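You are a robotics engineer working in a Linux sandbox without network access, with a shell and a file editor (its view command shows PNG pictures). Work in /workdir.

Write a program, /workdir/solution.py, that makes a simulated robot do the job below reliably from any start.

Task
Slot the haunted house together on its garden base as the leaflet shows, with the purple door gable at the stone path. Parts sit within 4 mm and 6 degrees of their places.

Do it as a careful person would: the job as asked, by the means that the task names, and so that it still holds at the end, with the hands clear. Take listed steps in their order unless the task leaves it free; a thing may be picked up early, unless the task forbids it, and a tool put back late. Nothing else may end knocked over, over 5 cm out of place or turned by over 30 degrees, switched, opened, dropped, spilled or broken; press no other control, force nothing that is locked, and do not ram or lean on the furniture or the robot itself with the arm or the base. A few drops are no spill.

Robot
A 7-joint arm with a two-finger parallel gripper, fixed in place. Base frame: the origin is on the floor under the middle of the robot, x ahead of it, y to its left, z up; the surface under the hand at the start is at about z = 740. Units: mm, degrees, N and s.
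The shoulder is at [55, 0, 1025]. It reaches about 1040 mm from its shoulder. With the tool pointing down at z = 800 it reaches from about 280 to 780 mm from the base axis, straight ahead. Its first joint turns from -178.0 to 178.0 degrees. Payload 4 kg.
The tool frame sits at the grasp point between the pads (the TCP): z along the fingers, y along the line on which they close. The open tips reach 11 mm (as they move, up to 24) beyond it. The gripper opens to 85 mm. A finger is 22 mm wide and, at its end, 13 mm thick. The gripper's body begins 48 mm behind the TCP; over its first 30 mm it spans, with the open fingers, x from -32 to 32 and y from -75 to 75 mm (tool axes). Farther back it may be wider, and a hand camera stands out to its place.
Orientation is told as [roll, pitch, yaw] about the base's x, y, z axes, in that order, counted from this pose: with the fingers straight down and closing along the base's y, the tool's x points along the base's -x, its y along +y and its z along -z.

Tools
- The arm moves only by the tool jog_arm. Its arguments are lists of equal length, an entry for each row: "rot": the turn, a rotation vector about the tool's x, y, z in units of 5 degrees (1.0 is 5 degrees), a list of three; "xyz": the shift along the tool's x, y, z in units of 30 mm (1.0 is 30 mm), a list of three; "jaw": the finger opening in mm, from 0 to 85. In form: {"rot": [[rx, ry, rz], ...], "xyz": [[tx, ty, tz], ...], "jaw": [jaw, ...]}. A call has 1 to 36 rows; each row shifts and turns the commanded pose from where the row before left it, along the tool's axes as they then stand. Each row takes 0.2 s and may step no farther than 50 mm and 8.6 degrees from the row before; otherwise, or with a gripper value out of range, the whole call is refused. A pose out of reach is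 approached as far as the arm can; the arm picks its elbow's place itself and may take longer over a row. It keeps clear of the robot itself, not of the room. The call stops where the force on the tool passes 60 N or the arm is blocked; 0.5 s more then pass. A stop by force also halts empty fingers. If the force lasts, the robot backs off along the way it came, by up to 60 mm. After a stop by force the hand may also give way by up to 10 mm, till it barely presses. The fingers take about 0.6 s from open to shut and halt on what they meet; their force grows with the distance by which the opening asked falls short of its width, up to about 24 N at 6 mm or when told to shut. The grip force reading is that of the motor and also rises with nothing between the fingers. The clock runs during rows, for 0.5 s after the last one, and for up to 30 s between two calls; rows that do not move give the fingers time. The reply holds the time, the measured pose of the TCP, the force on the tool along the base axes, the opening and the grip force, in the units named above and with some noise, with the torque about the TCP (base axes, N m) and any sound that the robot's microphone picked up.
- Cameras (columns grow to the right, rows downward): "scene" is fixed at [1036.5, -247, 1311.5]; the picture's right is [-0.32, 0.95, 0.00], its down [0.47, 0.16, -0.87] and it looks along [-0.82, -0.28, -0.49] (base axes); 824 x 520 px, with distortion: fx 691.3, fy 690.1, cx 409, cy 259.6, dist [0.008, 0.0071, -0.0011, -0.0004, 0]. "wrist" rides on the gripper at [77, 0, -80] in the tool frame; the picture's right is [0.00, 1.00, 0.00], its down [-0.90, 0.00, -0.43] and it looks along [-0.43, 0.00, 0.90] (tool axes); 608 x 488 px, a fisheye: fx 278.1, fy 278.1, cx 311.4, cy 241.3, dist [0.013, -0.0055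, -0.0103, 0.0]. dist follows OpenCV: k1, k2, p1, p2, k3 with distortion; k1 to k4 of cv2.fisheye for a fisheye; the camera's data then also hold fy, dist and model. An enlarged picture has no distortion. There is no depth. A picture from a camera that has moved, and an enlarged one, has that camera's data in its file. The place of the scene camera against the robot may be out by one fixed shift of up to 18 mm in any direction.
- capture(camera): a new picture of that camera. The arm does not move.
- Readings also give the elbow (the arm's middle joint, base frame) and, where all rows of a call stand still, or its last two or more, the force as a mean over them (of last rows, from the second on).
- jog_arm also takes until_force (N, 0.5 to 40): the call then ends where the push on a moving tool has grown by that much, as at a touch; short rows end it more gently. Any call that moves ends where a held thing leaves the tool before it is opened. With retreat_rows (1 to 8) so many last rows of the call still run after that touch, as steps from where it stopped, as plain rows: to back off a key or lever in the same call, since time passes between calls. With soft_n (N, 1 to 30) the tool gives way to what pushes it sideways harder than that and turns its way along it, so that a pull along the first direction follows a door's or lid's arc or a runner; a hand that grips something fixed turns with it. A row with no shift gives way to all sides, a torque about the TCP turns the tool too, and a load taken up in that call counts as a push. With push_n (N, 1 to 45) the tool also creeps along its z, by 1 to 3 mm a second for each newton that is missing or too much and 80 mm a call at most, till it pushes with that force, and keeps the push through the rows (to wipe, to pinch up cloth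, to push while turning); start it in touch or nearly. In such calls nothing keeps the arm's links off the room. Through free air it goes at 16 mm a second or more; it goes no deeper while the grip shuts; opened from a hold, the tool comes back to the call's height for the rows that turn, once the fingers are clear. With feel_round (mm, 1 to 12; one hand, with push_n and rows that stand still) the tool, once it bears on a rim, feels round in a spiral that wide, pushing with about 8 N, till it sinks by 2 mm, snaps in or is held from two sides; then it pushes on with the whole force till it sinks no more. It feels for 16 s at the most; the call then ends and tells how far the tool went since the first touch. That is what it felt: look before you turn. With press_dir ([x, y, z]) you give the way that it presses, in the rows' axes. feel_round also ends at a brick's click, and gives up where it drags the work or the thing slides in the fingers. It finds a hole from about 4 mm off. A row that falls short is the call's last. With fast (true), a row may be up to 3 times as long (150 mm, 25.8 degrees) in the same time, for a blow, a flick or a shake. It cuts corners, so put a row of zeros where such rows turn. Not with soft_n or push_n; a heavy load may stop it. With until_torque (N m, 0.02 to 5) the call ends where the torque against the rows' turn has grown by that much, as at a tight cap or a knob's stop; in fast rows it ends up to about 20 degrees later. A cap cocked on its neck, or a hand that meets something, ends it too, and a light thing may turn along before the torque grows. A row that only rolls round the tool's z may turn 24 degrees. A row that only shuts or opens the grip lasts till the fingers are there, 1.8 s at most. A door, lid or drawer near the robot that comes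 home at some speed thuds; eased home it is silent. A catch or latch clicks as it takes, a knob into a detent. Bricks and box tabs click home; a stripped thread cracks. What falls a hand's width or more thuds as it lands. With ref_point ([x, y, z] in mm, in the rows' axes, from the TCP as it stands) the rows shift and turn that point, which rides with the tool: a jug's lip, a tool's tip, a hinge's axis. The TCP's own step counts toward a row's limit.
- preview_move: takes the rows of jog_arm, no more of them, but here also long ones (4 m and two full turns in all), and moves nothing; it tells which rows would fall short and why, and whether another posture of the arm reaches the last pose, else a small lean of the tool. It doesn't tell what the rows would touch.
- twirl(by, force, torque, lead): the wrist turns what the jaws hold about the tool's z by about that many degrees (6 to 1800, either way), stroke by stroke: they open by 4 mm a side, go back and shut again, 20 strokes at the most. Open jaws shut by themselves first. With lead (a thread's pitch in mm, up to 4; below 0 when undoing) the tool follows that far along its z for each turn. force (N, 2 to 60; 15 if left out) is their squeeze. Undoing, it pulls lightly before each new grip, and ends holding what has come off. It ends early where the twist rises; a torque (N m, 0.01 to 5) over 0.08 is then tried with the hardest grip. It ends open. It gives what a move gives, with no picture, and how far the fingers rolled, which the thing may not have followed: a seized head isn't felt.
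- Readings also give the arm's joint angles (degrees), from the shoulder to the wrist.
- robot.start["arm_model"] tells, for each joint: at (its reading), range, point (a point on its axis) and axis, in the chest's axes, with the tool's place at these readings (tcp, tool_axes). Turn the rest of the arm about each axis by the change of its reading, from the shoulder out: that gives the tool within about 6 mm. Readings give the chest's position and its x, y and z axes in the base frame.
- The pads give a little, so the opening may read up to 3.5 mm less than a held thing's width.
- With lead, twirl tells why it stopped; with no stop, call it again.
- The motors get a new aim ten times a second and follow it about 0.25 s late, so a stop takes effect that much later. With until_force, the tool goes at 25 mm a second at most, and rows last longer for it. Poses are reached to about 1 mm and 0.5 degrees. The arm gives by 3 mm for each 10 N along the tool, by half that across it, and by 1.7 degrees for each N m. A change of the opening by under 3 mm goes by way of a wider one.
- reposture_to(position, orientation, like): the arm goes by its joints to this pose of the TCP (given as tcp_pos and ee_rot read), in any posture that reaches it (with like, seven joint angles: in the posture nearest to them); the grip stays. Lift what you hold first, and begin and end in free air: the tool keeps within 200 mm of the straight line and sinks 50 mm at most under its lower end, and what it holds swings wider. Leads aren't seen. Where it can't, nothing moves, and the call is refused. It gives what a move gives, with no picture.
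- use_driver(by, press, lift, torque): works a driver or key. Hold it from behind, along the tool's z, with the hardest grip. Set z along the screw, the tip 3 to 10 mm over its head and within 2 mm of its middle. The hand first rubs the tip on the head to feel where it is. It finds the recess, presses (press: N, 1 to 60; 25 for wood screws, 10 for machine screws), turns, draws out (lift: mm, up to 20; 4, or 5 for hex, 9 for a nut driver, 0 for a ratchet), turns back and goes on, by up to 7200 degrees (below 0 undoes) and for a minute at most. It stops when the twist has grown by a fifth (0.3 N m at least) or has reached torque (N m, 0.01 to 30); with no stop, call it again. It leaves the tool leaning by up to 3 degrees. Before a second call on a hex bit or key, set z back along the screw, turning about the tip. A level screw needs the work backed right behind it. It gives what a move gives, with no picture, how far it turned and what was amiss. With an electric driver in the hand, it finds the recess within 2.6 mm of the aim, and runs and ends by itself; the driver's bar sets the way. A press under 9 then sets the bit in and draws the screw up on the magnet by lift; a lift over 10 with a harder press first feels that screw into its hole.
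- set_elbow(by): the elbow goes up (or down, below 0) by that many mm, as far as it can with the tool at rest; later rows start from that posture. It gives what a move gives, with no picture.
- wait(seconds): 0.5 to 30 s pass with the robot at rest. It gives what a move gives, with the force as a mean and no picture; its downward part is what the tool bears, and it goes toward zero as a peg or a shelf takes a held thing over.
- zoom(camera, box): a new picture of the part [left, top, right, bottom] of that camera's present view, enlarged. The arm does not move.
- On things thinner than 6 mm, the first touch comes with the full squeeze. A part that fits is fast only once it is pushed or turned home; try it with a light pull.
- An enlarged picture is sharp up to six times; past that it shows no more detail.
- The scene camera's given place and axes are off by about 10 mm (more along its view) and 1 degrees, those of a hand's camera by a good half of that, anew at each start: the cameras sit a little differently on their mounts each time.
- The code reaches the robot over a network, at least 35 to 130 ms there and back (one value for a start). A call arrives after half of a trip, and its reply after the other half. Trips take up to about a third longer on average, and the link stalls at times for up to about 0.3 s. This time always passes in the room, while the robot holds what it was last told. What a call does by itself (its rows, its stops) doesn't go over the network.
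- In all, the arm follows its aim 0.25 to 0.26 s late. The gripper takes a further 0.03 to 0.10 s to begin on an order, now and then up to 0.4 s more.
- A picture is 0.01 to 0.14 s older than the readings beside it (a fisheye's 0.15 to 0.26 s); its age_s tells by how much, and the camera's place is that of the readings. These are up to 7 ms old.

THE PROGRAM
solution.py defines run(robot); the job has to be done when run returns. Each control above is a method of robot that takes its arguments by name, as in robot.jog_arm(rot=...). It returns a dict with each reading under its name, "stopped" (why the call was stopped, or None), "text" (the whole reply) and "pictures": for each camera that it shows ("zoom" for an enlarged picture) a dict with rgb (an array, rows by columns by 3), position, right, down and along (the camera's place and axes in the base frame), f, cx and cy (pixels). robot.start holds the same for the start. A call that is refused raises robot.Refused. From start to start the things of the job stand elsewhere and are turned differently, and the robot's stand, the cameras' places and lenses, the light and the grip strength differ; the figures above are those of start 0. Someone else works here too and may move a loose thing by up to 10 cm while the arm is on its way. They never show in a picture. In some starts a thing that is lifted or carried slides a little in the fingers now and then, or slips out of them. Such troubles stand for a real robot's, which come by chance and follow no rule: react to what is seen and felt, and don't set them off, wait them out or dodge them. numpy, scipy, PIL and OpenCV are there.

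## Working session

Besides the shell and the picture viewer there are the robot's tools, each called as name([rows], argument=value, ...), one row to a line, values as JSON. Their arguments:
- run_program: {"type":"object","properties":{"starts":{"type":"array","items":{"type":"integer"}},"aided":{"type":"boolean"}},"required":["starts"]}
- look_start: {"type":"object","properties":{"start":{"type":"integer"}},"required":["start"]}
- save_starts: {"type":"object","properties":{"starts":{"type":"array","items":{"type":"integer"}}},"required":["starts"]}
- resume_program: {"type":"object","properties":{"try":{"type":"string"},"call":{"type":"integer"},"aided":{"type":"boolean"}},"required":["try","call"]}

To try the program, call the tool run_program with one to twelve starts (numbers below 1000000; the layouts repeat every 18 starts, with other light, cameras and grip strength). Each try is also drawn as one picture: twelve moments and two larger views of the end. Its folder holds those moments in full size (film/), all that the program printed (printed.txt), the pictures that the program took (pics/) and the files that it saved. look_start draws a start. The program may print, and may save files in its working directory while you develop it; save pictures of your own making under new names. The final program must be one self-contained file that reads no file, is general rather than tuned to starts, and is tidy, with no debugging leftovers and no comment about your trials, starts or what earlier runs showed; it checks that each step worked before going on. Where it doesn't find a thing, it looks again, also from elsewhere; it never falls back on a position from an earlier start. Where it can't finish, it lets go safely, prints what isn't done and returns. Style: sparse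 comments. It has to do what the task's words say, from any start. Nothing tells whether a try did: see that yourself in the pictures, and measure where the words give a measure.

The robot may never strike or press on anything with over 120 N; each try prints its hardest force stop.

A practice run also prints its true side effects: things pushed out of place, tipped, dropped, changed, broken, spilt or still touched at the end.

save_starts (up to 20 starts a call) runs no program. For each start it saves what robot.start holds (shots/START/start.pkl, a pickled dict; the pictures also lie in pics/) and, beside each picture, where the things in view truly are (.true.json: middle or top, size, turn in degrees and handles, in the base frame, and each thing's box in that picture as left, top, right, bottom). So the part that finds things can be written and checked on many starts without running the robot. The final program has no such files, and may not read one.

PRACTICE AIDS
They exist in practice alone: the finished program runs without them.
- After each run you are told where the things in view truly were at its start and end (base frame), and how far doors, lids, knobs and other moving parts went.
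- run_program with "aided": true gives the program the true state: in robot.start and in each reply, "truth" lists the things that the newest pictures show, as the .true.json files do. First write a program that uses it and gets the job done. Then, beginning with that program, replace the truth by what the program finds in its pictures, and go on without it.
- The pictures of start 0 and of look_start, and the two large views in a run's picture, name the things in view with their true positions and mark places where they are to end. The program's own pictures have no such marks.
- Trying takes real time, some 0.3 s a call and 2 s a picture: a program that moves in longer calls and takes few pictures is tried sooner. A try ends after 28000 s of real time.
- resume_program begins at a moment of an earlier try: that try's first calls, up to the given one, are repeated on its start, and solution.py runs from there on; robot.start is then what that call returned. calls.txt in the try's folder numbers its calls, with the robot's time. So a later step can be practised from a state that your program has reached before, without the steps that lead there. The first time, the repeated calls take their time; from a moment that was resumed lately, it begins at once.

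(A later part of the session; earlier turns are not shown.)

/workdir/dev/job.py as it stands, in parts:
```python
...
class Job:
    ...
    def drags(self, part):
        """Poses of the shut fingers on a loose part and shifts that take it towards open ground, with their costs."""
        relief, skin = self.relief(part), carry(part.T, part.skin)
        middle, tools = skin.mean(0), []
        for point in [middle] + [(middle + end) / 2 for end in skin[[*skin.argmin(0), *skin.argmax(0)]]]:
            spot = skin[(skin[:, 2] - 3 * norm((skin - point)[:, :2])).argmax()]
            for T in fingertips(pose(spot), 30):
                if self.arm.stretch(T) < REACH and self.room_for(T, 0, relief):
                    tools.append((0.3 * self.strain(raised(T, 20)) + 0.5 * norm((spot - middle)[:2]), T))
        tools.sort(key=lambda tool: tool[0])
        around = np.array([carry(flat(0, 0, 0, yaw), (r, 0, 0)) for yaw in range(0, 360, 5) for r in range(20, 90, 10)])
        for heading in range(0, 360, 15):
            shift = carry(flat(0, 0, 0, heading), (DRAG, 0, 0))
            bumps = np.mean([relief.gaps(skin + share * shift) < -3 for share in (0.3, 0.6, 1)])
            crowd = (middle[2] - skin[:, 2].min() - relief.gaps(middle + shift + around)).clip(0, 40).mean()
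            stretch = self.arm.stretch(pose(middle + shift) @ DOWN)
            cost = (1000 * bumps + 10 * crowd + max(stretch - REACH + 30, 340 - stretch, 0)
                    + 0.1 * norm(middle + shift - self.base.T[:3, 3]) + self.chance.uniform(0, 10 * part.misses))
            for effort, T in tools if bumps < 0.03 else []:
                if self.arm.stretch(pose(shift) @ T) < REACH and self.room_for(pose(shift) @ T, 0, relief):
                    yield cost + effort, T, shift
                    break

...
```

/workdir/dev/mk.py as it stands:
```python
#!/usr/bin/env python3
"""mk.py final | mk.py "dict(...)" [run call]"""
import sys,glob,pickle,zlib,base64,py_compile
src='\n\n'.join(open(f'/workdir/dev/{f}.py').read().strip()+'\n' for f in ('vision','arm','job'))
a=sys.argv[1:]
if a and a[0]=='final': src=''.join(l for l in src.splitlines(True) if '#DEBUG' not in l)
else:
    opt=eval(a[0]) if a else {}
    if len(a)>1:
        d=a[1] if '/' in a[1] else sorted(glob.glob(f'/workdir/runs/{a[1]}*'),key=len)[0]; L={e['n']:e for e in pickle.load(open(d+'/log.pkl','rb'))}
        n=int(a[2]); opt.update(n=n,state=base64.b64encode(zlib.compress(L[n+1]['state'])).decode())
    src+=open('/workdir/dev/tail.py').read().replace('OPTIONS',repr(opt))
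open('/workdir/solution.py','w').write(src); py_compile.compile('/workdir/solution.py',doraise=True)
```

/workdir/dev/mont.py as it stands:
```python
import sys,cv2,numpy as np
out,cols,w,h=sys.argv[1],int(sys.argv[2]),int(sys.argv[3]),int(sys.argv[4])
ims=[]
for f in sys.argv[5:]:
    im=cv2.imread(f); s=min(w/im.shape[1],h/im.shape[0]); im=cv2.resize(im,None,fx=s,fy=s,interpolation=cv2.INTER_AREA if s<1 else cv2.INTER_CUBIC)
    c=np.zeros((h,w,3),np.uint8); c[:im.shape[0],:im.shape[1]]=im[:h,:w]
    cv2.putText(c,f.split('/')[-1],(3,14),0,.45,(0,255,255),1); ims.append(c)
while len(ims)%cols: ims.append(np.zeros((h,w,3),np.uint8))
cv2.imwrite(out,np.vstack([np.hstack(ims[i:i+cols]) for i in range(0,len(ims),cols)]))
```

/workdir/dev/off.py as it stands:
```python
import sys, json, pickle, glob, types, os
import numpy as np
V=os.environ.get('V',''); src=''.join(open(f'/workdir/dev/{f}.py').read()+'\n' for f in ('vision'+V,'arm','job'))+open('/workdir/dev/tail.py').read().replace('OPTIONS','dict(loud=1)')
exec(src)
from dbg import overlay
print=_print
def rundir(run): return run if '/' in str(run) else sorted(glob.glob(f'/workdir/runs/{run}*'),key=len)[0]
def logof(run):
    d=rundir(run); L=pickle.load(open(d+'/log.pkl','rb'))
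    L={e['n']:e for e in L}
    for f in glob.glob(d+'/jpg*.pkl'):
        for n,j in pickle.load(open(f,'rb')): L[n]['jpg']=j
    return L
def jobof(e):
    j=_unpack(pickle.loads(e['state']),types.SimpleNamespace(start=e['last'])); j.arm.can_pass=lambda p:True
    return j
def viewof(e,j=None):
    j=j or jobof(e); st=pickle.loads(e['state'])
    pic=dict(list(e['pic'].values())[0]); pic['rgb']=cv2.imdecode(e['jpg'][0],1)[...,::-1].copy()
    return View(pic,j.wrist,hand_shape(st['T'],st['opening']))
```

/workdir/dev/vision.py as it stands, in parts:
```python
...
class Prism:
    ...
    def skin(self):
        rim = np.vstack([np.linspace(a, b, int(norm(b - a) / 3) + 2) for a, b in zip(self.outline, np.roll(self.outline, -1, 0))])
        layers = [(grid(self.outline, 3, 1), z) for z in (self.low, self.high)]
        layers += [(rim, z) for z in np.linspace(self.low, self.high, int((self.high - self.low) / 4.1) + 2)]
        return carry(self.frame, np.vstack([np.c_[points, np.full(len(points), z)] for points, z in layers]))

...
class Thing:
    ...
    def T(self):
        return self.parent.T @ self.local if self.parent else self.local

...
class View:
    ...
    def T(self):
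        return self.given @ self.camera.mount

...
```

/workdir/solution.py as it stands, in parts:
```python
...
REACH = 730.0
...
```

View /workdir/dev/m.png

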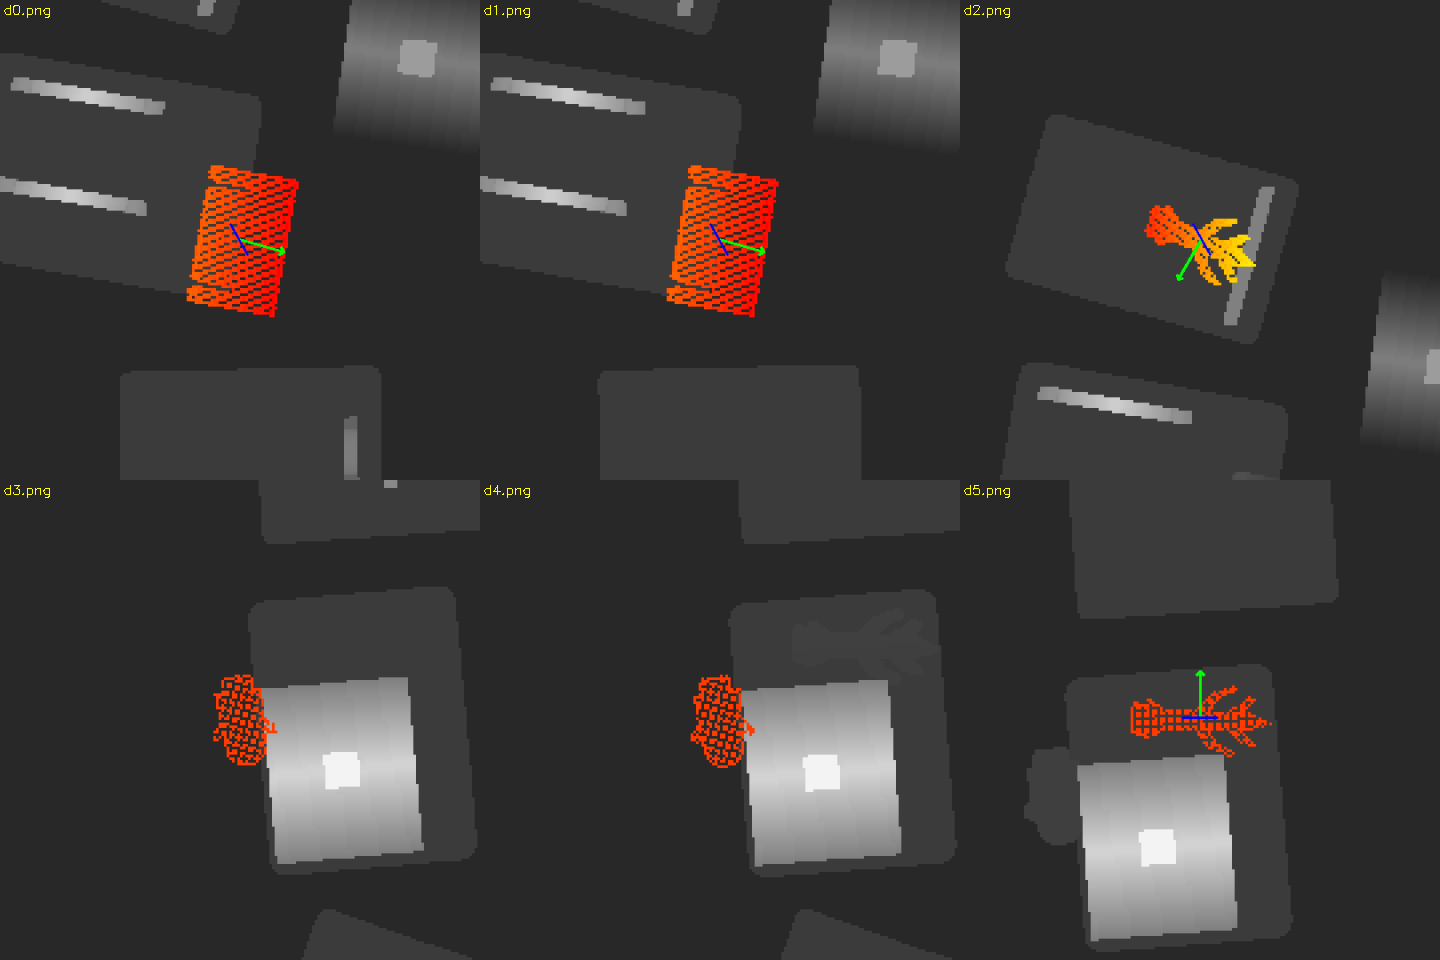

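```bash
cd /workdir; sed -n 300,337p runs/017_start5/dbg.txt | cut -c1-200; sed -n 100,109p runs/017_start6/dbg.txt | cut -c1-200
```

```text
[490 942s] find ghost 0.32 0.00 [ 199.8 -706.7  757.2  -73.3   62.9  -62.7]
[492 944s] find ghost 0.31 0.11 [ -54.7 -372.   757.2  -89.3   14.2  -14.1]
[494 947s] find ghost 0.41 0.00 [  22.5 -351.6  757.2  -56.1   86.8  -86.6]
[496 950s] find ghost 0.30 0.00 [ -88.6 -391.6  757.2  -87.8   23.8  -23.7]
[496 950s] Setback: the ghost was not found
[497 950s]     preview every row is in reach
[497 950s] plan ghost cost 50 stage 2>0 on base way 2 4 at [ 0. 71.] tilt 50 0 stretch 462 593 twist 26 85
[499 963s]   relocate ghost 0.05 [-0.26 -0.    0.7  -0.   -0.12 -0.  ]
[500 963s] find ghost 0.23 0.00 [ -78.7 -379.8  757.2  -18.9 -117.5  117.3]
[502 967s] find ghost 0.29 0.00 [ -58.6 -379.6  757.2  -89.6  -11.7   11.8]
[504 970s] find ghost 0.33 0.00 [ -44.7 -384.7  757.2  -88.7  -18.6   18.6]
[506 972s] find ghost 0.31 0.00 [ 189.3 -710.7  757.2  -76.8   56.2  -56.1]
[508 974s] find ghost 0.32 0.16 [ -56.5 -386.3  757.2  -89.8    8.6   -8.6]
[510 977s] find ghost 0.42 0.00 [  22.5 -351.6  757.2  -56.1   86.8  -86.6]
[512 981s] find ghost 0.30 0.00 [ -74.2 -394.1  757.2  -89.7    9.7   -9.6]
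[512 981s] Setback: the ghost was not found
[513 981s]     preview every row is in reach
[513 981s] plan ghost cost 50 stage 2>0 on base way 2 4 at [ 0. 71.] tilt 50 0 stretch 462 593 twist 26 85
[515 991s]   relocate ghost 0.05 [ 0.03 -0.    0.62 -0.   -0.93 -0.  ]
[516 991s] find ghost 0.24 0.00 [ -78.7 -379.8  757.2  -18.9 -117.5  117.3]
[518 995s] find ghost 0.31 0.00 [ -59.5 -378.4  757.2  -89.4  -13.    13. ]
[520 998s] find ghost 0.32 0.00 [ -40.7 -384.7  757.2  -88.7  -18.6   18.6]
[522 1000s] find ghost 0.35 0.12 [  65.7 -677.3  757.2  -76.3   57.2  -57. ]
[524 1002s] find ghost 0.28 0.08 [ -55.2 -372.3  757.2  -88.9   17.1  -17. ]
[526 1006s] find ghost 0.42 0.00 [  22.5 -351.6  757.2  -56.1   86.8  -86.6]
[528 1009s] find ghost 0.29 0.00 [ -74.2 -394.1  757.2  -89.7    9.7   -9.6]
[528 1009s] Setback: the ghost was not found
[529 1009s]     preview every row is in reach
[529 1009s] plan ghost cost 50 stage 2>0 on base way 2 4 at [ 0. 71.] tilt 50 0 stretch 462 593 twist 26 85
[531 1019s]   relocate ghost 0.05 [ 0.37 -0.    0.26 -0.   -1.18 -0.  ]
[532 1019s] find ghost 0.23 0.00 [ -78.7 -379.8  757.2  -18.9 -117.5  117.3]
[534 1024s] find ghost 0.29 0.00 [ -59.3 -387.4  757.2  -88.2  -21.5   21.5]
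[536 1026s] find ghost 0.33 0.00 [ -44.7 -384.7  757.2  -88.7  -18.6   18.6]
[538 1029s] find ghost 0.34 0.59 [ 193.5 -709.8  757.2  -73.    63.4  -63.2]
[538 1029s] DROP gave up ghost
[538 1029s] Setback: there is no room for the hand at the ghost
[538 1029s] plan tree cost 9 stage 1>0 on base way 0 4 at [ 0. 62.] tilt 0 0 stretch 608 668 twist -81 -93
[540 1035s]   relocate rack 0.88 [ 1.22 -0.73  0.    0.    0.    0.04]
[171 340s]   hold 0.87 [0.87 0.86 0.86 0.87 0.87 0.86 0.46 0.43 0.38 0.35] [-0.14  0.15  0.7  -0.04 -0.04 -0.03]
[171 340s]      truth: est-true [0.3 0.5 0.4] tilt est/true 0.1 0 
[174 351s] DROP side 2 0.82 [ 657. -326.  847.]
[176 353s] Setback: the side slipped
[186 374s] hunt side [0.   0.   0.   0.   0.18 0.   0.   0.   0.74 0.74 0.09 0.09 0.  ] [ 658.1 -326.3  789.4]
[194 400s] inspect side 0.89 [ 657.3 -326.3  789.5] [[0.66, 0.75, -0.0], [0.0, -0.0, 1.0]]
[194 400s]      truth: est-true [-0.2 -0.3 -0.1] tilt est/true 0.2 0 
[194 400s] DROP gave up side
[194 400s] Setback: there is no room for the hand at the side
[194 400s] plan ghost cost 11 stage 1>0 on base way 0 4 at [ 0. 43.] tilt 0 0 stretch 598 606 twist -120 -91
```

```bash
cd /workdir; python3 - <<'E'
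s=open('dev/job.py').read()
s=s.replace("""            cost = (1000 * bumps + 10 * crowd + max(stretch - REACH + 30, 340 - stretch, 0)
""","""            cost = (1000 * bumps + 10 * crowd - 1.5 * downhill @ shift + max(stretch - REACH + 30, 340 - stretch, 0)
""")
s=s.replace("        middle, tools = skin.mean(0), []\n","        middle, downhill, tools = skin.mean(0), part.T[:3, 1] * np.sign(part.T[2, 1]), []\n")
open('dev/job.py','w').write(s)
E
python3 dev/t15.py 017_start1 255; python3 dev/mk.py "dict(drops=['window gable','side','ghost','tree'],seed=1)"
```

```text
017_start1 255 side 15 1.6 moves 0 [(19, 75), (22, 90), (22, 60), (27, 105), (28, 45), (37, 120)] [ 0.   -0.91 -0.41]
017_start1 255 tree 13 1.2 moves 0 [(27, -90), (27, -75), (30, -105), (30, -60), (33, -120), (37, -45)] [-0.17 -0.78  0.61]
```

run_program(starts=[109,111,113,114,115,116,119,121], aided=true)

```text
start 109: the program ran to its end; ended at 566 s after 313 calls; force stops 0; side effects: none; picture: runs/019_start109/film.png
truly, at the start (base frame, mm): garden base middle [378.0, -553.0, 748.0], turned 79.0 degrees; door gable middle [588.0, -523.0, 811.0], turned -179.0 degrees; window gable middle [164.0, -615.0, 811.0], turned 164.0 degrees; bare tree middle [185.0, -542.0, 796.0], turned 164.0 degrees; ghost middle [584.0, -373.0, 778.0], turned -179.0 degrees; house side middle [586.0, -448.0, 779.0], turned -179.0 degrees; house side middle [205.0, -470.0, 779.0], turned 164.0 degrees; house roof middle [289.0, -323.0, 789.0], turned -9.0 degrees
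truly, at the end (base frame, mm): garden base middle [379.0, -554.0, 748.0], turned 79.0 degrees; door gable middle [394.0, -585.0, 811.0], turned 79.0 degrees; window gable middle [319.0, -571.0, 811.0], turned 79.0 degrees; bare tree middle [362.0, -481.0, 796.0], turned -100.0 degrees; ghost middle [438.0, -503.0, 778.0], turned -100.0 degrees; house side middle [364.0, -537.0, 791.0], turned 169.0 degrees; house side middle [349.0, -620.0, 791.0], turned 169.0 degrees; house roof middle [357.0, -578.0, 860.0], turned -101.0 degrees; slotted block middle [187.0, -545.0, 748.0], turned 165.0 degrees; slotted block middle [586.0, -449.0, 748.0], turned -179.0 degrees
[25 59s] DROP window gable 2 0.55 [ 317. -572.  828.]
[27 62s] Setback: the window gable slipped
[81 157s] DROP side 0 0.12 [ 585. -450.  780.]
[168 290s] DROP ghost 0 0.41 [ 584. -375.  851.]
[170 293s] Setback: the ghost slipped
[236 409s] DROP tree 0 0.75 [ 186. -540.  896.]
[238 412s] Setback: the tree slipped
[313 566s] The house is together.
real 706 cpu 114

start 111: the program ran to its end; ended at 1072 s after 561 calls; force stops 0; side effects: none; picture: runs/019_start111/film.png
truly, at the start (base frame, mm): garden base middle [368.0, -567.0, 748.0], turned -178.0 degrees; door gable middle [568.0, -529.0, 811.0], turned -179.0 degrees; window gable middle [156.0, -523.0, 811.0], turned 179.0 degrees; bare tree middle [157.0, -448.0, 796.0], turned 179.0 degrees; ghost middle [565.0, -379.0, 778.0], turned -179.0 degrees; house side middle [566.0, -454.0, 779.0], turned -179.0 degrees; house side middle [158.0, -373.0, 779.0], turned 179.0 degrees; house roof middle [404.0, -391.0, 789.0], turned -26.0 degrees; slotted block middle [566.0, -454.0, 748.0], turned -179.0 degrees
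truly, at the end (base frame, mm): garden base middle [371.0, -566.0, 748.0], turned -178.0 degrees; door gable middle [398.0, -545.0, 811.0], turned -178.0 degrees; window gable middle [402.0, -621.0, 811.0], turned -178.0 degrees; bare tree middle [304.0, -599.0, 796.0], turned 2.0 degrees; ghost middle [327.0, -459.0, 742.0], turned -112.0 degrees; house side middle [358.0, -584.0, 791.0], turned 92.0 degrees; house side middle [442.0, -581.0, 791.0], turned 92.0 degrees; house roof middle [400.0, -583.0, 860.0], turned 2.0 degrees; slotted block middle [157.0, -449.0, 748.0], turned 179.0 degrees; slotted block middle [567.0, -455.0, 748.0], turned -179.0 degrees; leaflet middle [338.0, -833.0, 873.0], turned 167.0 degrees
[26 54s] DROP window gable 1 0.51 [ 269. -562.  903.]
[28 56s] Setback: the window gable slipped
[79 156s] Setback: the arm was stopped in row 8: the held thing left the tool; the commanded pose is now the measured one
[112 224s] Setback: the arm was at the limit of its reach
[149 305s] Setback: the arm was at the limit of its reach
[238 467s] Setback: the arm was stopped in row 8: the held thing left the tool; the commanded pose is now the measured one
[293 566s] DROP side 1 0.11 [ 535. -467.  893.]
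[295 569s] Setback: the side slipped
[437 811s] DROP ghost 1 0.74 [ 367. -488.  936.]
[439 814s] Setback: the ghost slipped
[473 893s] DROP gave up ghost
[473 893s] Setback: the ghost was not found again
[486 927s] DROP tree 1 0.41 [ 219. -509.  936.]
[488 930s] Setback: the tree slipped
[561 1072s] The house is together.
real 1155 cpu 224

start 113: the program ran to its end; ended at 840 s after 452 calls; force stops 0; side effects: none; picture: runs/019_start113/film.png
truly, at the start (base frame, mm): garden base middle [221.0, -617.0, 748.0], turned -175.0 degrees; door gable middle [420.0, -647.0, 811.0], turned 160.0 degrees; window gable middle [16.0, -671.0, 811.0], turned -176.0 degrees; bare tree middle [11.0, -597.0, 796.0], turned -176.0 degrees; ghost middle [471.0, -506.0, 778.0], turned 160.0 degrees; house side middle [445.0, -576.0, 779.0], turned 160.0 degrees; house side middle [6.0, -522.0, 779.0], turned -176.0 degrees; house roof middle [174.0, -435.0, 789.0], turned -119.0 degrees
truly, at the end (base frame, mm): garden base middle [219.0, -619.0, 748.0], turned -175.0 degrees; door gable middle [245.0, -597.0, 811.0], turned -175.0 degrees; window gable middle [251.0, -672.0, 811.0], turned -175.0 degrees; bare tree middle [154.0, -654.0, 796.0], turned 5.0 degrees; ghost middle [334.0, -552.0, 765.0], turned 4.0 degrees; house side middle [207.0, -638.0, 791.0], turned -85.0 degrees; house side middle [290.0, -631.0, 791.0], turned -85.0 degrees; house roof middle [248.0, -635.0, 860.0], turned 5.0 degrees; slotted block middle [11.0, -597.0, 748.0], turned -176.0 degrees; slotted block middle [449.0, -580.0, 748.0], turned 165.0 degrees
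[26 56s] DROP window gable 1 0.36 [ 100. -653.  904.]
[28 59s] Setback: the window gable slipped
[136 243s] DROP side 1 0.28 [ 377. -585.  893.]
[138 246s] Setback: the side slipped
[300 552s] DROP ghost 1 0.65 [ 265. -552.  934.]
[302 555s] Setback: the ghost slipped
[368 668s] DROP gave up ghost
[368 668s] Setback: the ghost was not found again
[382 693s] DROP tree 1 0.75 [ 119. -635.  934.]
[384 696s] Setback: the tree slipped
[452 840s] The house is together.
real 956 cpu 164

start 114: the program ran to its end; ended at 916 s after 474 calls; force stops 0; side effects: none; picture: runs/019_start114/film.png
truly, at the start (base frame, mm): garden base middle [601.0, -369.0, 748.0], turned -132.0 degrees; door gable middle [750.0, -230.0, 811.0], turned -132.0 degrees; window gable middle [498.0, -551.0, 811.0], turned -133.0 degrees; bare tree middle [443.0, -501.0, 796.0], turned -133.0 degrees; ghost middle [639.0, -130.0, 778.0], turned -132.0 degrees; house side middle [694.0, -180.0, 779.0], turned -132.0 degrees; house side middle [388.0, -450.0, 779.0], turned -133.0 degrees; house roof middle [486.0, -218.0, 789.0], turned 120.0 degrees; slotted block middle [694.0, -180.0, 748.0], turned -132.0 degrees; tea light middle [767.0, 60.0, 759.0], turned 45.0 degrees; tea light middle [817.0, 110.0, 759.0], turned 45.0 degrees; leaf collar middle [889.0, 27.0, 744.0], turned 65.0 degrees; pumpkin stalk middle [923.0, -67.0, 756.0], turned 45.0 degrees
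truly, at the end (base frame, mm): garden base middle [604.0, -369.0, 748.0], turned -131.0 degrees; door gable middle [608.0, -334.0, 811.0], turned -131.0 degrees; window gable middle [665.0, -384.0, 811.0], turned -131.0 degrees; bare tree middle [583.0, -440.0, 796.0], turned -131.0 degrees; ghost middle [529.0, -383.0, 778.0], turned -130.0 degrees; house side middle [609.0, -391.0, 791.0], turned -41.0 degrees; house side middle [664.0, -328.0, 791.0], turned -41.0 degrees; house roof middle [636.0, -359.0, 860.0], turned -131.0 degrees; slotted block middle [443.0, -499.0, 748.0], turned -133.0 degrees; slotted block middle [699.0, -184.0, 748.0], turned -132.0 degrees
[26 57s] DROP window gable 1 0.86 [ 612. -380.  906.]
[28 60s] Setback: the window gable slipped
[84 159s] Setback: the arm was stopped in row 8: the held thing left the tool; the commanded pose is now the measured one
[140 263s] DROP side 0 0.4 [ 699. -177.  817.]
[142 265s] Setback: the side slipped
[284 536s] DROP ghost 2 0.57 [ 531. -384.  838.]
[286 539s] Setback: the ghost slipped
[315 601s] Setback: the ghost slipped
[399 761s] DROP tree 1 0.38 [ 497. -471.  935.]
[401 764s] Setback: the tree slipped
[474 916s] The house is together.
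real 1024 cpu 189

start 115: the program ran to its end; ended at 978 s after 438 calls; force stops 0; side effects: none; picture: runs/019_start115/film.png
truly, at the start (base frame, mm): garden base middle [315.0, -518.0, 748.0], turned -5.0 degrees; door gable middle [541.0, -521.0, 811.0], turned 178.0 degrees; window gable middle [124.0, -526.0, 811.0], turned -174.0 degrees; bare tree middle [116.0, -451.0, 796.0], turned -174.0 degrees; ghost middle [546.0, -371.0, 778.0], turned 178.0 degrees; house side middle [543.0, -446.0, 779.0], turned 178.0 degrees; house side middle [107.0, -377.0, 779.0], turned -174.0 degrees; house roof middle [343.0, -332.0, 789.0], turned -154.0 degrees; slotted block middle [543.0, -446.0, 748.0], turned 178.0 degrees; tea light middle [735.0, -350.0, 759.0], turned 0.0 degrees; tea light middle [805.0, -350.0, 759.0], turned 0.0 degrees
truly, at the end (base frame, mm): garden base middle [315.0, -518.0, 748.0], turned -5.0 degrees; door gable middle [285.0, -535.0, 811.0], turned -5.0 degrees; window gable middle [292.0, -459.0, 811.0], turned -5.0 degrees; bare tree middle [385.0, -494.0, 796.0], turned -5.0 degrees; ghost middle [360.0, -615.0, 752.0], turned -7.0 degrees; house side middle [417.0, -433.0, 754.0], turned 122.0 degrees; house side middle [108.0, -377.0, 779.0], turned -174.0 degrees; house roof middle [343.0, -332.0, 789.0], turned -154.0 degrees; slotted block middle [116.0, -451.0, 748.0], turned -174.0 degrees; slotted block middle [543.0, -446.0, 748.0], turned 178.0 degrees; leaflet middle [333.0, -755.0, 873.0], turned 174.0 degrees
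[28 62s] DROP window gable 1 0.29 [ 182. -503.  904.]
[30 65s] Setback: the window gable slipped
[106 215s] DROP side 1 0.54 [ 376. -471.  891.]
[108 218s] Setback: the side slipped
[218 505s] DROP gave up side
[218 505s] Setback: debug cap
[231 534s] DROP ghost 2 0.56 [ 370. -566.  827.]
[233 537s] Setback: the ghost slipped
[343 798s] DROP gave up ghost
[343 798s] Setback: debug cap
[355 821s] DROP tree 0 0.29 [ 119. -453.  821.]
[357 824s] Setback: the tree slipped
[438 978s] The house is together.
real 1087 cpu 252

start 116: the program ran to its end; ended at 3091 s after 2032 calls; force stops 0; side effects: none; picture: runs/019_start116/film.png
truly, at the start (base frame, mm): garden base middle [310.0, -620.0, 748.0], turned 169.0 degrees; door gable middle [500.0, -584.0, 811.0], turned 176.0 degrees; window gable middle [108.0, -604.0, 811.0], turned 179.0 degrees; bare tree middle [109.0, -529.0, 796.0], turned 179.0 degrees; ghost middle [509.0, -434.0, 778.0], turned 176.0 degrees; house side middle [505.0, -509.0, 779.0], turned 176.0 degrees; house side middle [110.0, -454.0, 779.0], turned 179.0 degrees; house roof middle [315.0, -414.0, 789.0], turned 170.0 degrees; slotted block middle [109.0, -529.0, 748.0], turned 179.0 degrees; short leg middle [-204.0, -631.0, 775.0], turned 0.0 degrees
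truly, at the end (base frame, mm): garden base middle [309.0, -654.0, 748.0], turned 169.0 degrees; door gable middle [88.0, -618.0, 762.0], turned 86.0 degrees; window gable middle [144.0, -624.0, 758.0], turned -91.0 degrees; bare tree middle [112.0, -549.0, 796.0], turned 175.0 degrees; ghost middle [503.0, -427.0, 778.0], turned 175.0 degrees; house side middle [497.0, -502.0, 779.0], turned 175.0 degrees; house side middle [120.0, -475.0, 779.0], turned 175.0 degrees; house roof middle [315.0, -414.0, 789.0], turned 170.0 degrees; slotted block middle [113.0, -550.0, 748.0], turned 175.0 degrees; slotted block middle [497.0, -502.0, 748.0], turned 175.0 degrees; leaflet middle [358.0, -895.0, 873.0], turned 170.0 degrees
[27 54s] DROP window gable 0 0.23 [ 116. -593.  810.]
[98 153s] Setback: the window gable would not go in
[128 205s] Setback: the arm was stopped in row 8: the held thing left the tool; the commanded pose is now the measured one
[225 350s] Setback: the window gable would not go in
[314 463s] Setback: the window gable would not go in
[418 598s] Setback: the window gable would not go in
[513 723s] Setback: the window gable would not go in
[663 921s] Setback: the window gable would not go in
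[693 966s] Setback: the arm was stopped in row 10: the held thing left the tool; the commanded pose is now the measured one
[720 1025s] Setback: the grip missed the window gable
[812 1149s] Setback: the window gable would not go in
[920 1314s] Setback: the window gable would not go in
[951 1397s] Setback: the grip missed the window gable
[976 1456s] Setback: the grip missed the window gable
[1071 1589s] Setback: the window gable would not go in
[1195 1788s] Setback: the window gable would not go in
[1324 1984s] Setback: the window gable would not go in
[1330 2009s] DROP gave up window gable
[1330 2009s] Setback: debug cap
[1431 2159s] Setback: the door gable would not go in
[1525 2298s] Setback: the door gable would not go in
[1626 2436s] Setback: the door gable would not go in
[1731 2587s] Setback: the door gable would not go in
[1826 2730s] Setback: the door gable would not go in
[1827 2732s] Setting the door gable down: the arm was stopped in row 9: the held thing left the tool; the commanded pose is now the measured one
[1880 2840s] Setback: the grip missed the door gable
[1971 2966s] Setback: the door gable would not go in
[2029 3083s] Setback: the grip missed the door gable
[2032 3091s] Not in place: door gable, ghost, tree
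real 3818 cpu 828

start 119: the program ran to its end; ended at 678 s after 376 calls; force stops 0; side effects: none; picture: runs/019_start119/film.png
truly, at the start (base frame, mm): garden base middle [318.0, -609.0, 748.0], turned -169.0 degrees; door gable middle [510.0, -610.0, 811.0], turned 180.0 degrees; window gable middle [127.0, -556.0, 811.0], turned -173.0 degrees; bare tree middle [118.0, -482.0, 796.0], turned -173.0 degrees; ghost middle [510.0, -460.0, 778.0], turned 180.0 degrees; house side middle [510.0, -535.0, 779.0], turned 180.0 degrees; house side middle [109.0, -407.0, 779.0], turned -173.0 degrees; house roof middle [517.0, -359.0, 789.0], turned -6.0 degrees; slotted block middle [510.0, -535.0, 748.0], turned -180.0 degrees; tea light middle [735.0, -400.0, 759.0], turned 0.0 degrees
truly, at the end (base frame, mm): garden base middle [319.0, -609.0, 748.0], turned -169.0 degrees; door gable middle [343.0, -584.0, 811.0], turned -168.0 degrees; window gable middle [358.0, -659.0, 811.0], turned -169.0 degrees; bare tree middle [113.0, -555.0, 777.0], turned -172.0 degrees; ghost middle [251.0, -574.0, 778.0], turned -169.0 degrees; house side middle [392.0, -613.0, 791.0], turned 101.0 degrees; house side middle [309.0, -630.0, 791.0], turned 101.0 degrees; house roof middle [350.0, -622.0, 860.0], turned 11.0 degrees; slotted block middle [119.0, -481.0, 748.0], turned -173.0 degrees; slotted block middle [510.0, -535.0, 748.0], turned 180.0 degrees
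[27 55s] DROP window gable 2 0.69 [ 352. -644.  817.]
[87 148s] DROP side 1 0.1 [ 136. -438.  892.]
[89 151s] Setback: the side slipped
[227 397s] DROP ghost 1 0.89 [ 276. -563.  932.]
[229 400s] Setback: the ghost slipped
[322 576s] DROP tree 1 0.42 [ 173. -546.  936.]
[324 579s] Setback: the tree slipped
[374 673s] DROP gave up tree
[374 673s] Setback: the tree was not found again
[376 678s] The house is together.
real 793 cpu 137

start 121: the program ran to its end; ended at 625 s after 329 calls; force stops 0; side effects: none; picture: runs/019_start121/film.png
truly, at the start (base frame, mm): garden base middle [224.0, -608.0, 748.0], turned 174.0 degrees; door gable middle [425.0, -582.0, 811.0], turned 175.0 degrees; window gable middle [7.0, -584.0, 811.0], turned 177.0 degrees; bare tree middle [11.0, -509.0, 796.0], turned 177.0 degrees; ghost middle [439.0, -433.0, 778.0], turned 175.0 degrees; house side middle [432.0, -508.0, 779.0], turned 175.0 degrees; house side middle [15.0, -434.0, 779.0], turned 177.0 degrees; house roof middle [199.0, -409.0, 789.0], turned -82.0 degrees; slotted block middle [11.0, -509.0, 748.0], turned 177.0 degrees; slotted block middle [432.0, -508.0, 748.0], turned 175.0 degrees; leaflet middle [181.0, -843.0, 873.0], turned 171.0 degrees
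truly, at the end (base frame, mm): garden base middle [223.0, -608.0, 748.0], turned 173.0 degrees; door gable middle [252.0, -591.0, 811.0], turned 173.0 degrees; window gable middle [244.0, -666.0, 811.0], turned 173.0 degrees; bare tree middle [151.0, -630.0, 796.0], turned -7.0 degrees; ghost middle [324.0, -472.0, 761.0], turned 174.0 degrees; house side middle [206.0, -623.0, 791.0], turned 83.0 degrees; house side middle [289.0, -634.0, 791.0], turned -97.0 degrees; house roof middle [248.0, -629.0, 860.0], turned -7.0 degrees; slotted block middle [11.0, -507.0, 748.0], turned 176.0 degrees; slotted block middle [431.0, -509.0, 748.0], turned 175.0 degrees; leaflet middle [181.0, -843.0, 873.0], turned 171.0 degrees
[27 55s] DROP window gable 2 0.5 [ 240. -655.  836.]
[29 57s] Setback: the window gable slipped
[107 191s] DROP side 1 0.13 [ 394. -528.  892.]
[109 194s] Setback: the side slipped
[242 425s] DROP ghost 1 0.3 [ 356. -475.  935.]
[244 427s] Setback: the ghost slipped
[270 495s] DROP gave up ghost
[270 495s] Setback: the ghost was not found again
[281 527s] DROP tree 1 0.9 [ 144. -622.  934.]
[283 530s] Setback: the tree slipped
[329 625s] The house is together.
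real 761 cpu 140
```

```bash
cd /workdir; sed -n 1,95p runs/019_start116/dbg.txt | cut -c1-190
```

```text
[15 21s] calib 0.91 [ 309.38 -619.47  755.12    0.      0.    169.17] [  1.28  -0.63 -11.15  -0.03  -0.34   0.31] [-0.9   0.5  -0.55] [0.04 0.04 0.13]
[15 21s] find rack 0.52 0.73 [ 109.5 -528.9  755.1    0.     0.   179.2]
[15 21s] find rack 0.46 0.81 [ 504.2 -509.1  755.1    0.     0.   176.4]
[15 21s] find roof 0.67 0.72 [ 314.2 -413.6  739.1    0.     0.   -10.3]
[15 21s] plan window gable cost 23 stage 1>0 on base way 0 4 at [ 0. 94.] tilt 16 16 stretch 616 699 twist 85 58
[17 41s]   relocate rack 0.86 [1.29 0.   0.   0.   0.   0.16]
[19 42s]   relocate rack 0.84 [-0.6  -0.14  0.    0.    0.   -0.04]
[22 48s]   at grip False [-0.23  0.41  0.84 -0.08 -0.1  -0.08] [0.2, 0.2, -1.0]
[23 49s]   grip 3.9 30.7 [-0.5, 0.5, 0.0]
[24 49s]   hold 0.81 [0.81] [ 0.36 -0.02 -0.01  0.02 -0.14 -0.04]
[24 49s]      truth: est-true [-0.3 -0.4 -0.1] tilt est/true 0.1 0 
[26 50s]   hold 0.79 [0.78 0.79 0.79 0.78 0.78 0.76 0.6  0.54 0.33 0.38 0.34 0.3  0.22 0.18 0.13] [-0.19  0.15 -0.06  0.05 -0.07 -0.07]
[26 50s]      truth: est-true [ 0.2  0.4 -0.8] tilt est/true 0.3 0 
[27 54s] DROP window gable 0 0.23 [ 116. -593.  810.]
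[31 61s]   relocate base 0.87 [-0.36  0.12  0.    0.    0.   -0.07]
[34 68s]   relocate base 0.90 [ 0.45 -0.12  0.    0.    0.    0.04]
[35 68s]   hold 0.53 [0.34 0.44 0.49 0.53 0.41 0.4  0.41 0.37 0.21 0.15 0.2  0.19 0.2  0.28 0.24] [ 0.8   0.43 -0.57  0.16 -0.19 -0.21]
[35 68s]      truth: est-true [ 2.8  0.1 42.2] tilt est/true 0.2 5 <<<<<
[36 71s]   entry [ 0.19  0.08 46.27] [ 0.43  0.3  -0.42]
[37 72s]   down True [ 0.69 -0.8  46.26] [-0.6, -0.8, 0.7]
[38 72s]   relocate base 0.90 [ 0.76 -0.18  0.    0.    0.   -0.17]
[39 72s]   hold 0.44 [0.35 0.39 0.41 0.44 0.38 0.36 0.39 0.41 0.27 0.25 0.22 0.16 0.2  0.28 0.31] [-0.09 -0.19 -0.55  0.07  0.05  0.02]
[39 72s]      truth: est-true [ 3.3 -0.2 41.6] tilt est/true 0.2 4 <<<<<
[39 72s]   seated True [-0.43 -0.76 45.71]
[41 76s]   relocate base 0.88 [0.17 0.12 0.   0.   0.   0.01]
[42 76s]   hold 0.12 [ 0.09  0.09  0.12  0.06 -0.03  0.06  0.1   0.09  0.05 -0.06 -0.06 -0.09 -0.1  -0.09 -0.06] [-0.51 -0.9   1.99 -0.24  0.21  0.45]
[42 76s]      truth: est-true [ 4.8  3.7 44.1] tilt est/true 1.3 3 <<<<<
[43 78s]   entry [ 2.98  7.11 43.92] [ 0.93  0.96 -0.29]
[44 80s]   down True [ 3.05  7.54 43.82] [-0.7, 1.0, 0.3]
[45 80s]   relocate base 0.89 [-1.47  0.89  0.    0.    0.    0.59]
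[46 80s]   hold 0.12 [ 0.12  0.12  0.11  0.11  0.07  0.    0.   -0.02 -0.01 -0.12 -0.09 -0.09 -0.1  -0.13 -0.08] [ 0.01  0.15  3.71  0.02 -0.01 -0.07]
[46 80s]      truth: est-true [ 6.1  3.8 47.5] tilt est/true 1.5 3 <<<<<
[46 80s]   seated True [ 5.2   7.03 47.54]
[48 83s]   relocate base 0.84 [0.16 0.11 0.   0.   0.   0.04]
[49 83s]   hold 0.07 [-0.02  0.07  0.01 -0.03 -0.05 -0.07 -0.08 -0.11 -0.11 -0.13 -0.15 -0.16 -0.18 -0.15 -0.13] [-0.05  0.08 -0.08 -0.01 -0.   -0.03]
[49 83s]      truth: est-true [ 4.6  7.9 46.7] tilt est/true 2.7 5 <<<<<
[50 86s]   entry [ 3.34 13.17 47.51] [ 1.9   1.54 -1.42]
[51 87s]   down True [ 3.24 12.64 47.51] [-1.2, 1.2, 1.3]
[52 87s]   relocate base 0.84 [-0.99  3.09  0.    0.    0.    0.43]
[53 87s]   hold 0.07 [ 0.07  0.07  0.05 -0.01 -0.05 -0.08 -0.08  0.01 -0.03 -0.03 -0.14 -0.11 -0.13 -0.14 -0.14] [ 0.   -0.03  0.27 -0.01  0.    0.02]
[53 87s]      truth: est-true [ 5.   5.3 47.6] tilt est/true 2.4 4 <<<<<
[53 87s]   seated True [ 4.73  9.67 47.77]
[55 91s]   relocate base 0.77 [-0.12  2.    0.    0.    0.   -0.18]
[56 91s]   hold 0.06 [ 0.06  0.03 -0.02 -0.04 -0.05 -0.07 -0.08 -0.03 -0.08 -0.06 -0.15 -0.16 -0.18 -0.2  -0.22] [-0.06  0.66  3.16 -0.16 -0.   -0.21]
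[56 91s]      truth: est-true [ 3.7  9.8 49.6] tilt est/true 3.7 6 <<<<<
[57 94s]   entry [ 3.39 17.25 50.68] [ 2.9   2.33 -2.43]
[58 96s]   down True [ 3.19 16.44 50.57] [-0.6, 1.8, 1.0]
[59 96s]   relocate base 0.83 [-0.39  5.75  0.    0.    0.   -0.01]
[60 96s]   hold 0.06 [ 0.06  0.05  0.02 -0.05 -0.06 -0.09 -0.09 -0.01 -0.02 -0.1  -0.14 -0.12 -0.13 -0.15 -0.16] [-0.01 -0.57  0.72  0.16  0.    0.18]
[60 96s]      truth: est-true [ 3.8  6.5 51. ] tilt est/true 3.8 3 <<<<<
[60 96s]   seated True [ 3.55 10.34 51.27]
[62 100s]   relocate base 0.80 [-0.49  1.54  0.    0.    0.   -0.17]
[63 100s]   hold 0.13 [ 0.12  0.12  0.12  0.13  0.09  0.11  0.09  0.07  0.07  0.07  0.01 -0.03 -0.04 -0.06 -0.05] [ -0.11   0.36 -12.91  -0.04  -0.    -0.14]
[63 100s]      truth: est-true [ 3.7 11.6 36.9] tilt est/true 5.3 6 <<<<<
[64 103s]   entry [ 1.43 19.1  38.15] [ 3.78  3.11 -2.68]
[65 105s]   down True [ 1.34 18.48 38.35] [0.3, 1.0, 1.4]
[66 105s]   relocate base 0.82 [-1.1   6.21  0.    0.    0.   -0.13]
[67 105s]   hold 0.06 [ 0.02  0.06  0.02 -0.   -0.01 -0.04  0.04  0.04  0.04 -0.04 -0.06 -0.07 -0.09 -0.1  -0.1 ] [-0.01 -0.5   8.73  0.07  0.    0.17]
[67 105s]      truth: est-true [ 3.   6.9 46.6] tilt est/true 4.9 3 <<<<<
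[67 105s]   seated True [ 2.23 11.27 47.04]
[69 109s]   relocate base 0.82 [-0.01  0.77  0.    0.    0.    0.01]
[70 109s]   hold 0.19 [ 0.19  0.19  0.15  0.13  0.1   0.06  0.08  0.06  0.06  0.06 -0.01 -0.02 -0.04 -0.05 -0.03] [-0.05  0.09  3.64  0.    0.   -0.05]
[70 109s]      truth: est-true [ 2.2 11.9 49.1] tilt est/true 6.1 6 <<<<<
[71 112s]   entry [ 0.62 18.81 50.44] [ 4.52  3.81 -2.79]
[72 114s]   down True [ 0.6  18.59 50.41] [0.2, 1.4, 2.1]
[73 114s]   relocate base 0.40 [4.17 6.36 0.   0.   0.   0.16]
[74 114s] find base 0.64 0.68 [ 308.8 -646.2  755.1    0.     0.   -10.3]
[75 114s]   hold 0.04 [ 0.04  0.04 -0.03 -0.05 -0.07 -0.08 -0.02 -0.01 -0.01 -0.11 -0.1  -0.12 -0.13 -0.15 -0.18] [-0.01 -0.07 -3.46 -0.02 -0.    0.05]
[75 114s]      truth: est-true [ 1.8  7.9 46.3] tilt est/true 5.7 3 <<<<<
[75 114s]   seated False [  54.44 -124.7    46.95]
[79 126s]   relocate base 0.70 [ 0.5  -5.5   0.    0.    0.   -1.03]
[82 133s]   relocate base 0.73 [-0.3  -1.03  0.    0.    0.   -0.04]
[83 133s]   hold 0.41 [0.28 0.29 0.25 0.22 0.38 0.39 0.31 0.35 0.29 0.19 0.25 0.37 0.37 0.41 0.4 ] [ -0.01  -0.55 -49.83  -0.49   0.33  -0.01]
[83 133s]      truth: est-true [ 2.2 -0.6 -3.2] tilt est/true 0.4 4 <<<<<
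[86 138s]   entry [ 0.53  0.34 14.14] [-0.13 -0.31 -0.07]
[87 140s]   down True [0.11 0.36 9.84] [0.8, -0.5, -0.1]
[88 140s]   relocate base 0.78 [ 0.11  0.12  0.    0.    0.   -0.  ]
[89 140s]   hold 0.75 [0.28 0.26 0.31 0.33 0.35 0.29 0.35 0.44 0.45 0.62 0.66 0.66 0.67 0.75 0.69] [-0.52  0.25  1.74  0.26  0.18  0.12]
[89 140s]      truth: est-true [ 1.5 -0.1 -1.5] tilt est/true 0.2 4 <<<<<
[89 140s]   seated True [-0.98  1.17 11.58]
[91 143s]   relocate base 0.80 [0.04 0.13 0.   0.   0.   0.02]
[92 143s]   hold 0.70 [0.3  0.32 0.36 0.35 0.29 0.33 0.35 0.46 0.47 0.59 0.61 0.62 0.67 0.7  0.69] [ 0.01  0.09 -0.06  0.06 -0.07 -0.04]
[92 143s]      truth: est-true [ 1.7 -0.  -1.3] tilt est/true 0.3 4 <<<<<
[94 147s]   entry [ 0.02 -0.38 14.92] [ 0.19 -0.2  -0.01]
[95 149s]   down True [ 0.44  0.63 11.72] [-0.3, 0.1, 0.1]
[96 149s]   relocate base 0.79 [-0.14 -0.22  0.    0.    0.   -0.01]
[97 149s]   hold 0.72 [0.32 0.34 0.35 0.34 0.35 0.33 0.36 0.45 0.46 0.47 0.5  0.63 0.63 0.72 0.7 ] [-0.12 -0.09 -0.18  0.06  0.08 -0.04]
[97 149s]      truth: est-true [ 1.5  0.2 -1.5] tilt est/true 0.3 4 <<<<<
[97 149s]   seated True [ 0.24  0.89 11.54]
[98 153s] Setback: the window gable would not go in
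[101 162s]   relocate rack 0.82 [ 0.03  1.62  0.    0.    0.   -0.01]
[103 168s]   relocate rack 0.84 [ 0.4  -0.17  0.    0.    0.   -0.  ]
[104 168s]   hold 0.74 [0.25 0.32 0.34 0.37 0.39 0.42 0.45 0.5  0.44 0.47 0.45 0.55 0.55 0.74 0.72] [ 0.17 -0.15 -1.33  0.13  0.12 -0.01]
[104 168s]      truth: est-true [ 1.7  0.3 -2.3] tilt est/true 0.5 4 <<<<<
[108 174s]   entry [-0.    0.15 14.11] [ 0.19 -0.    0.06]
```

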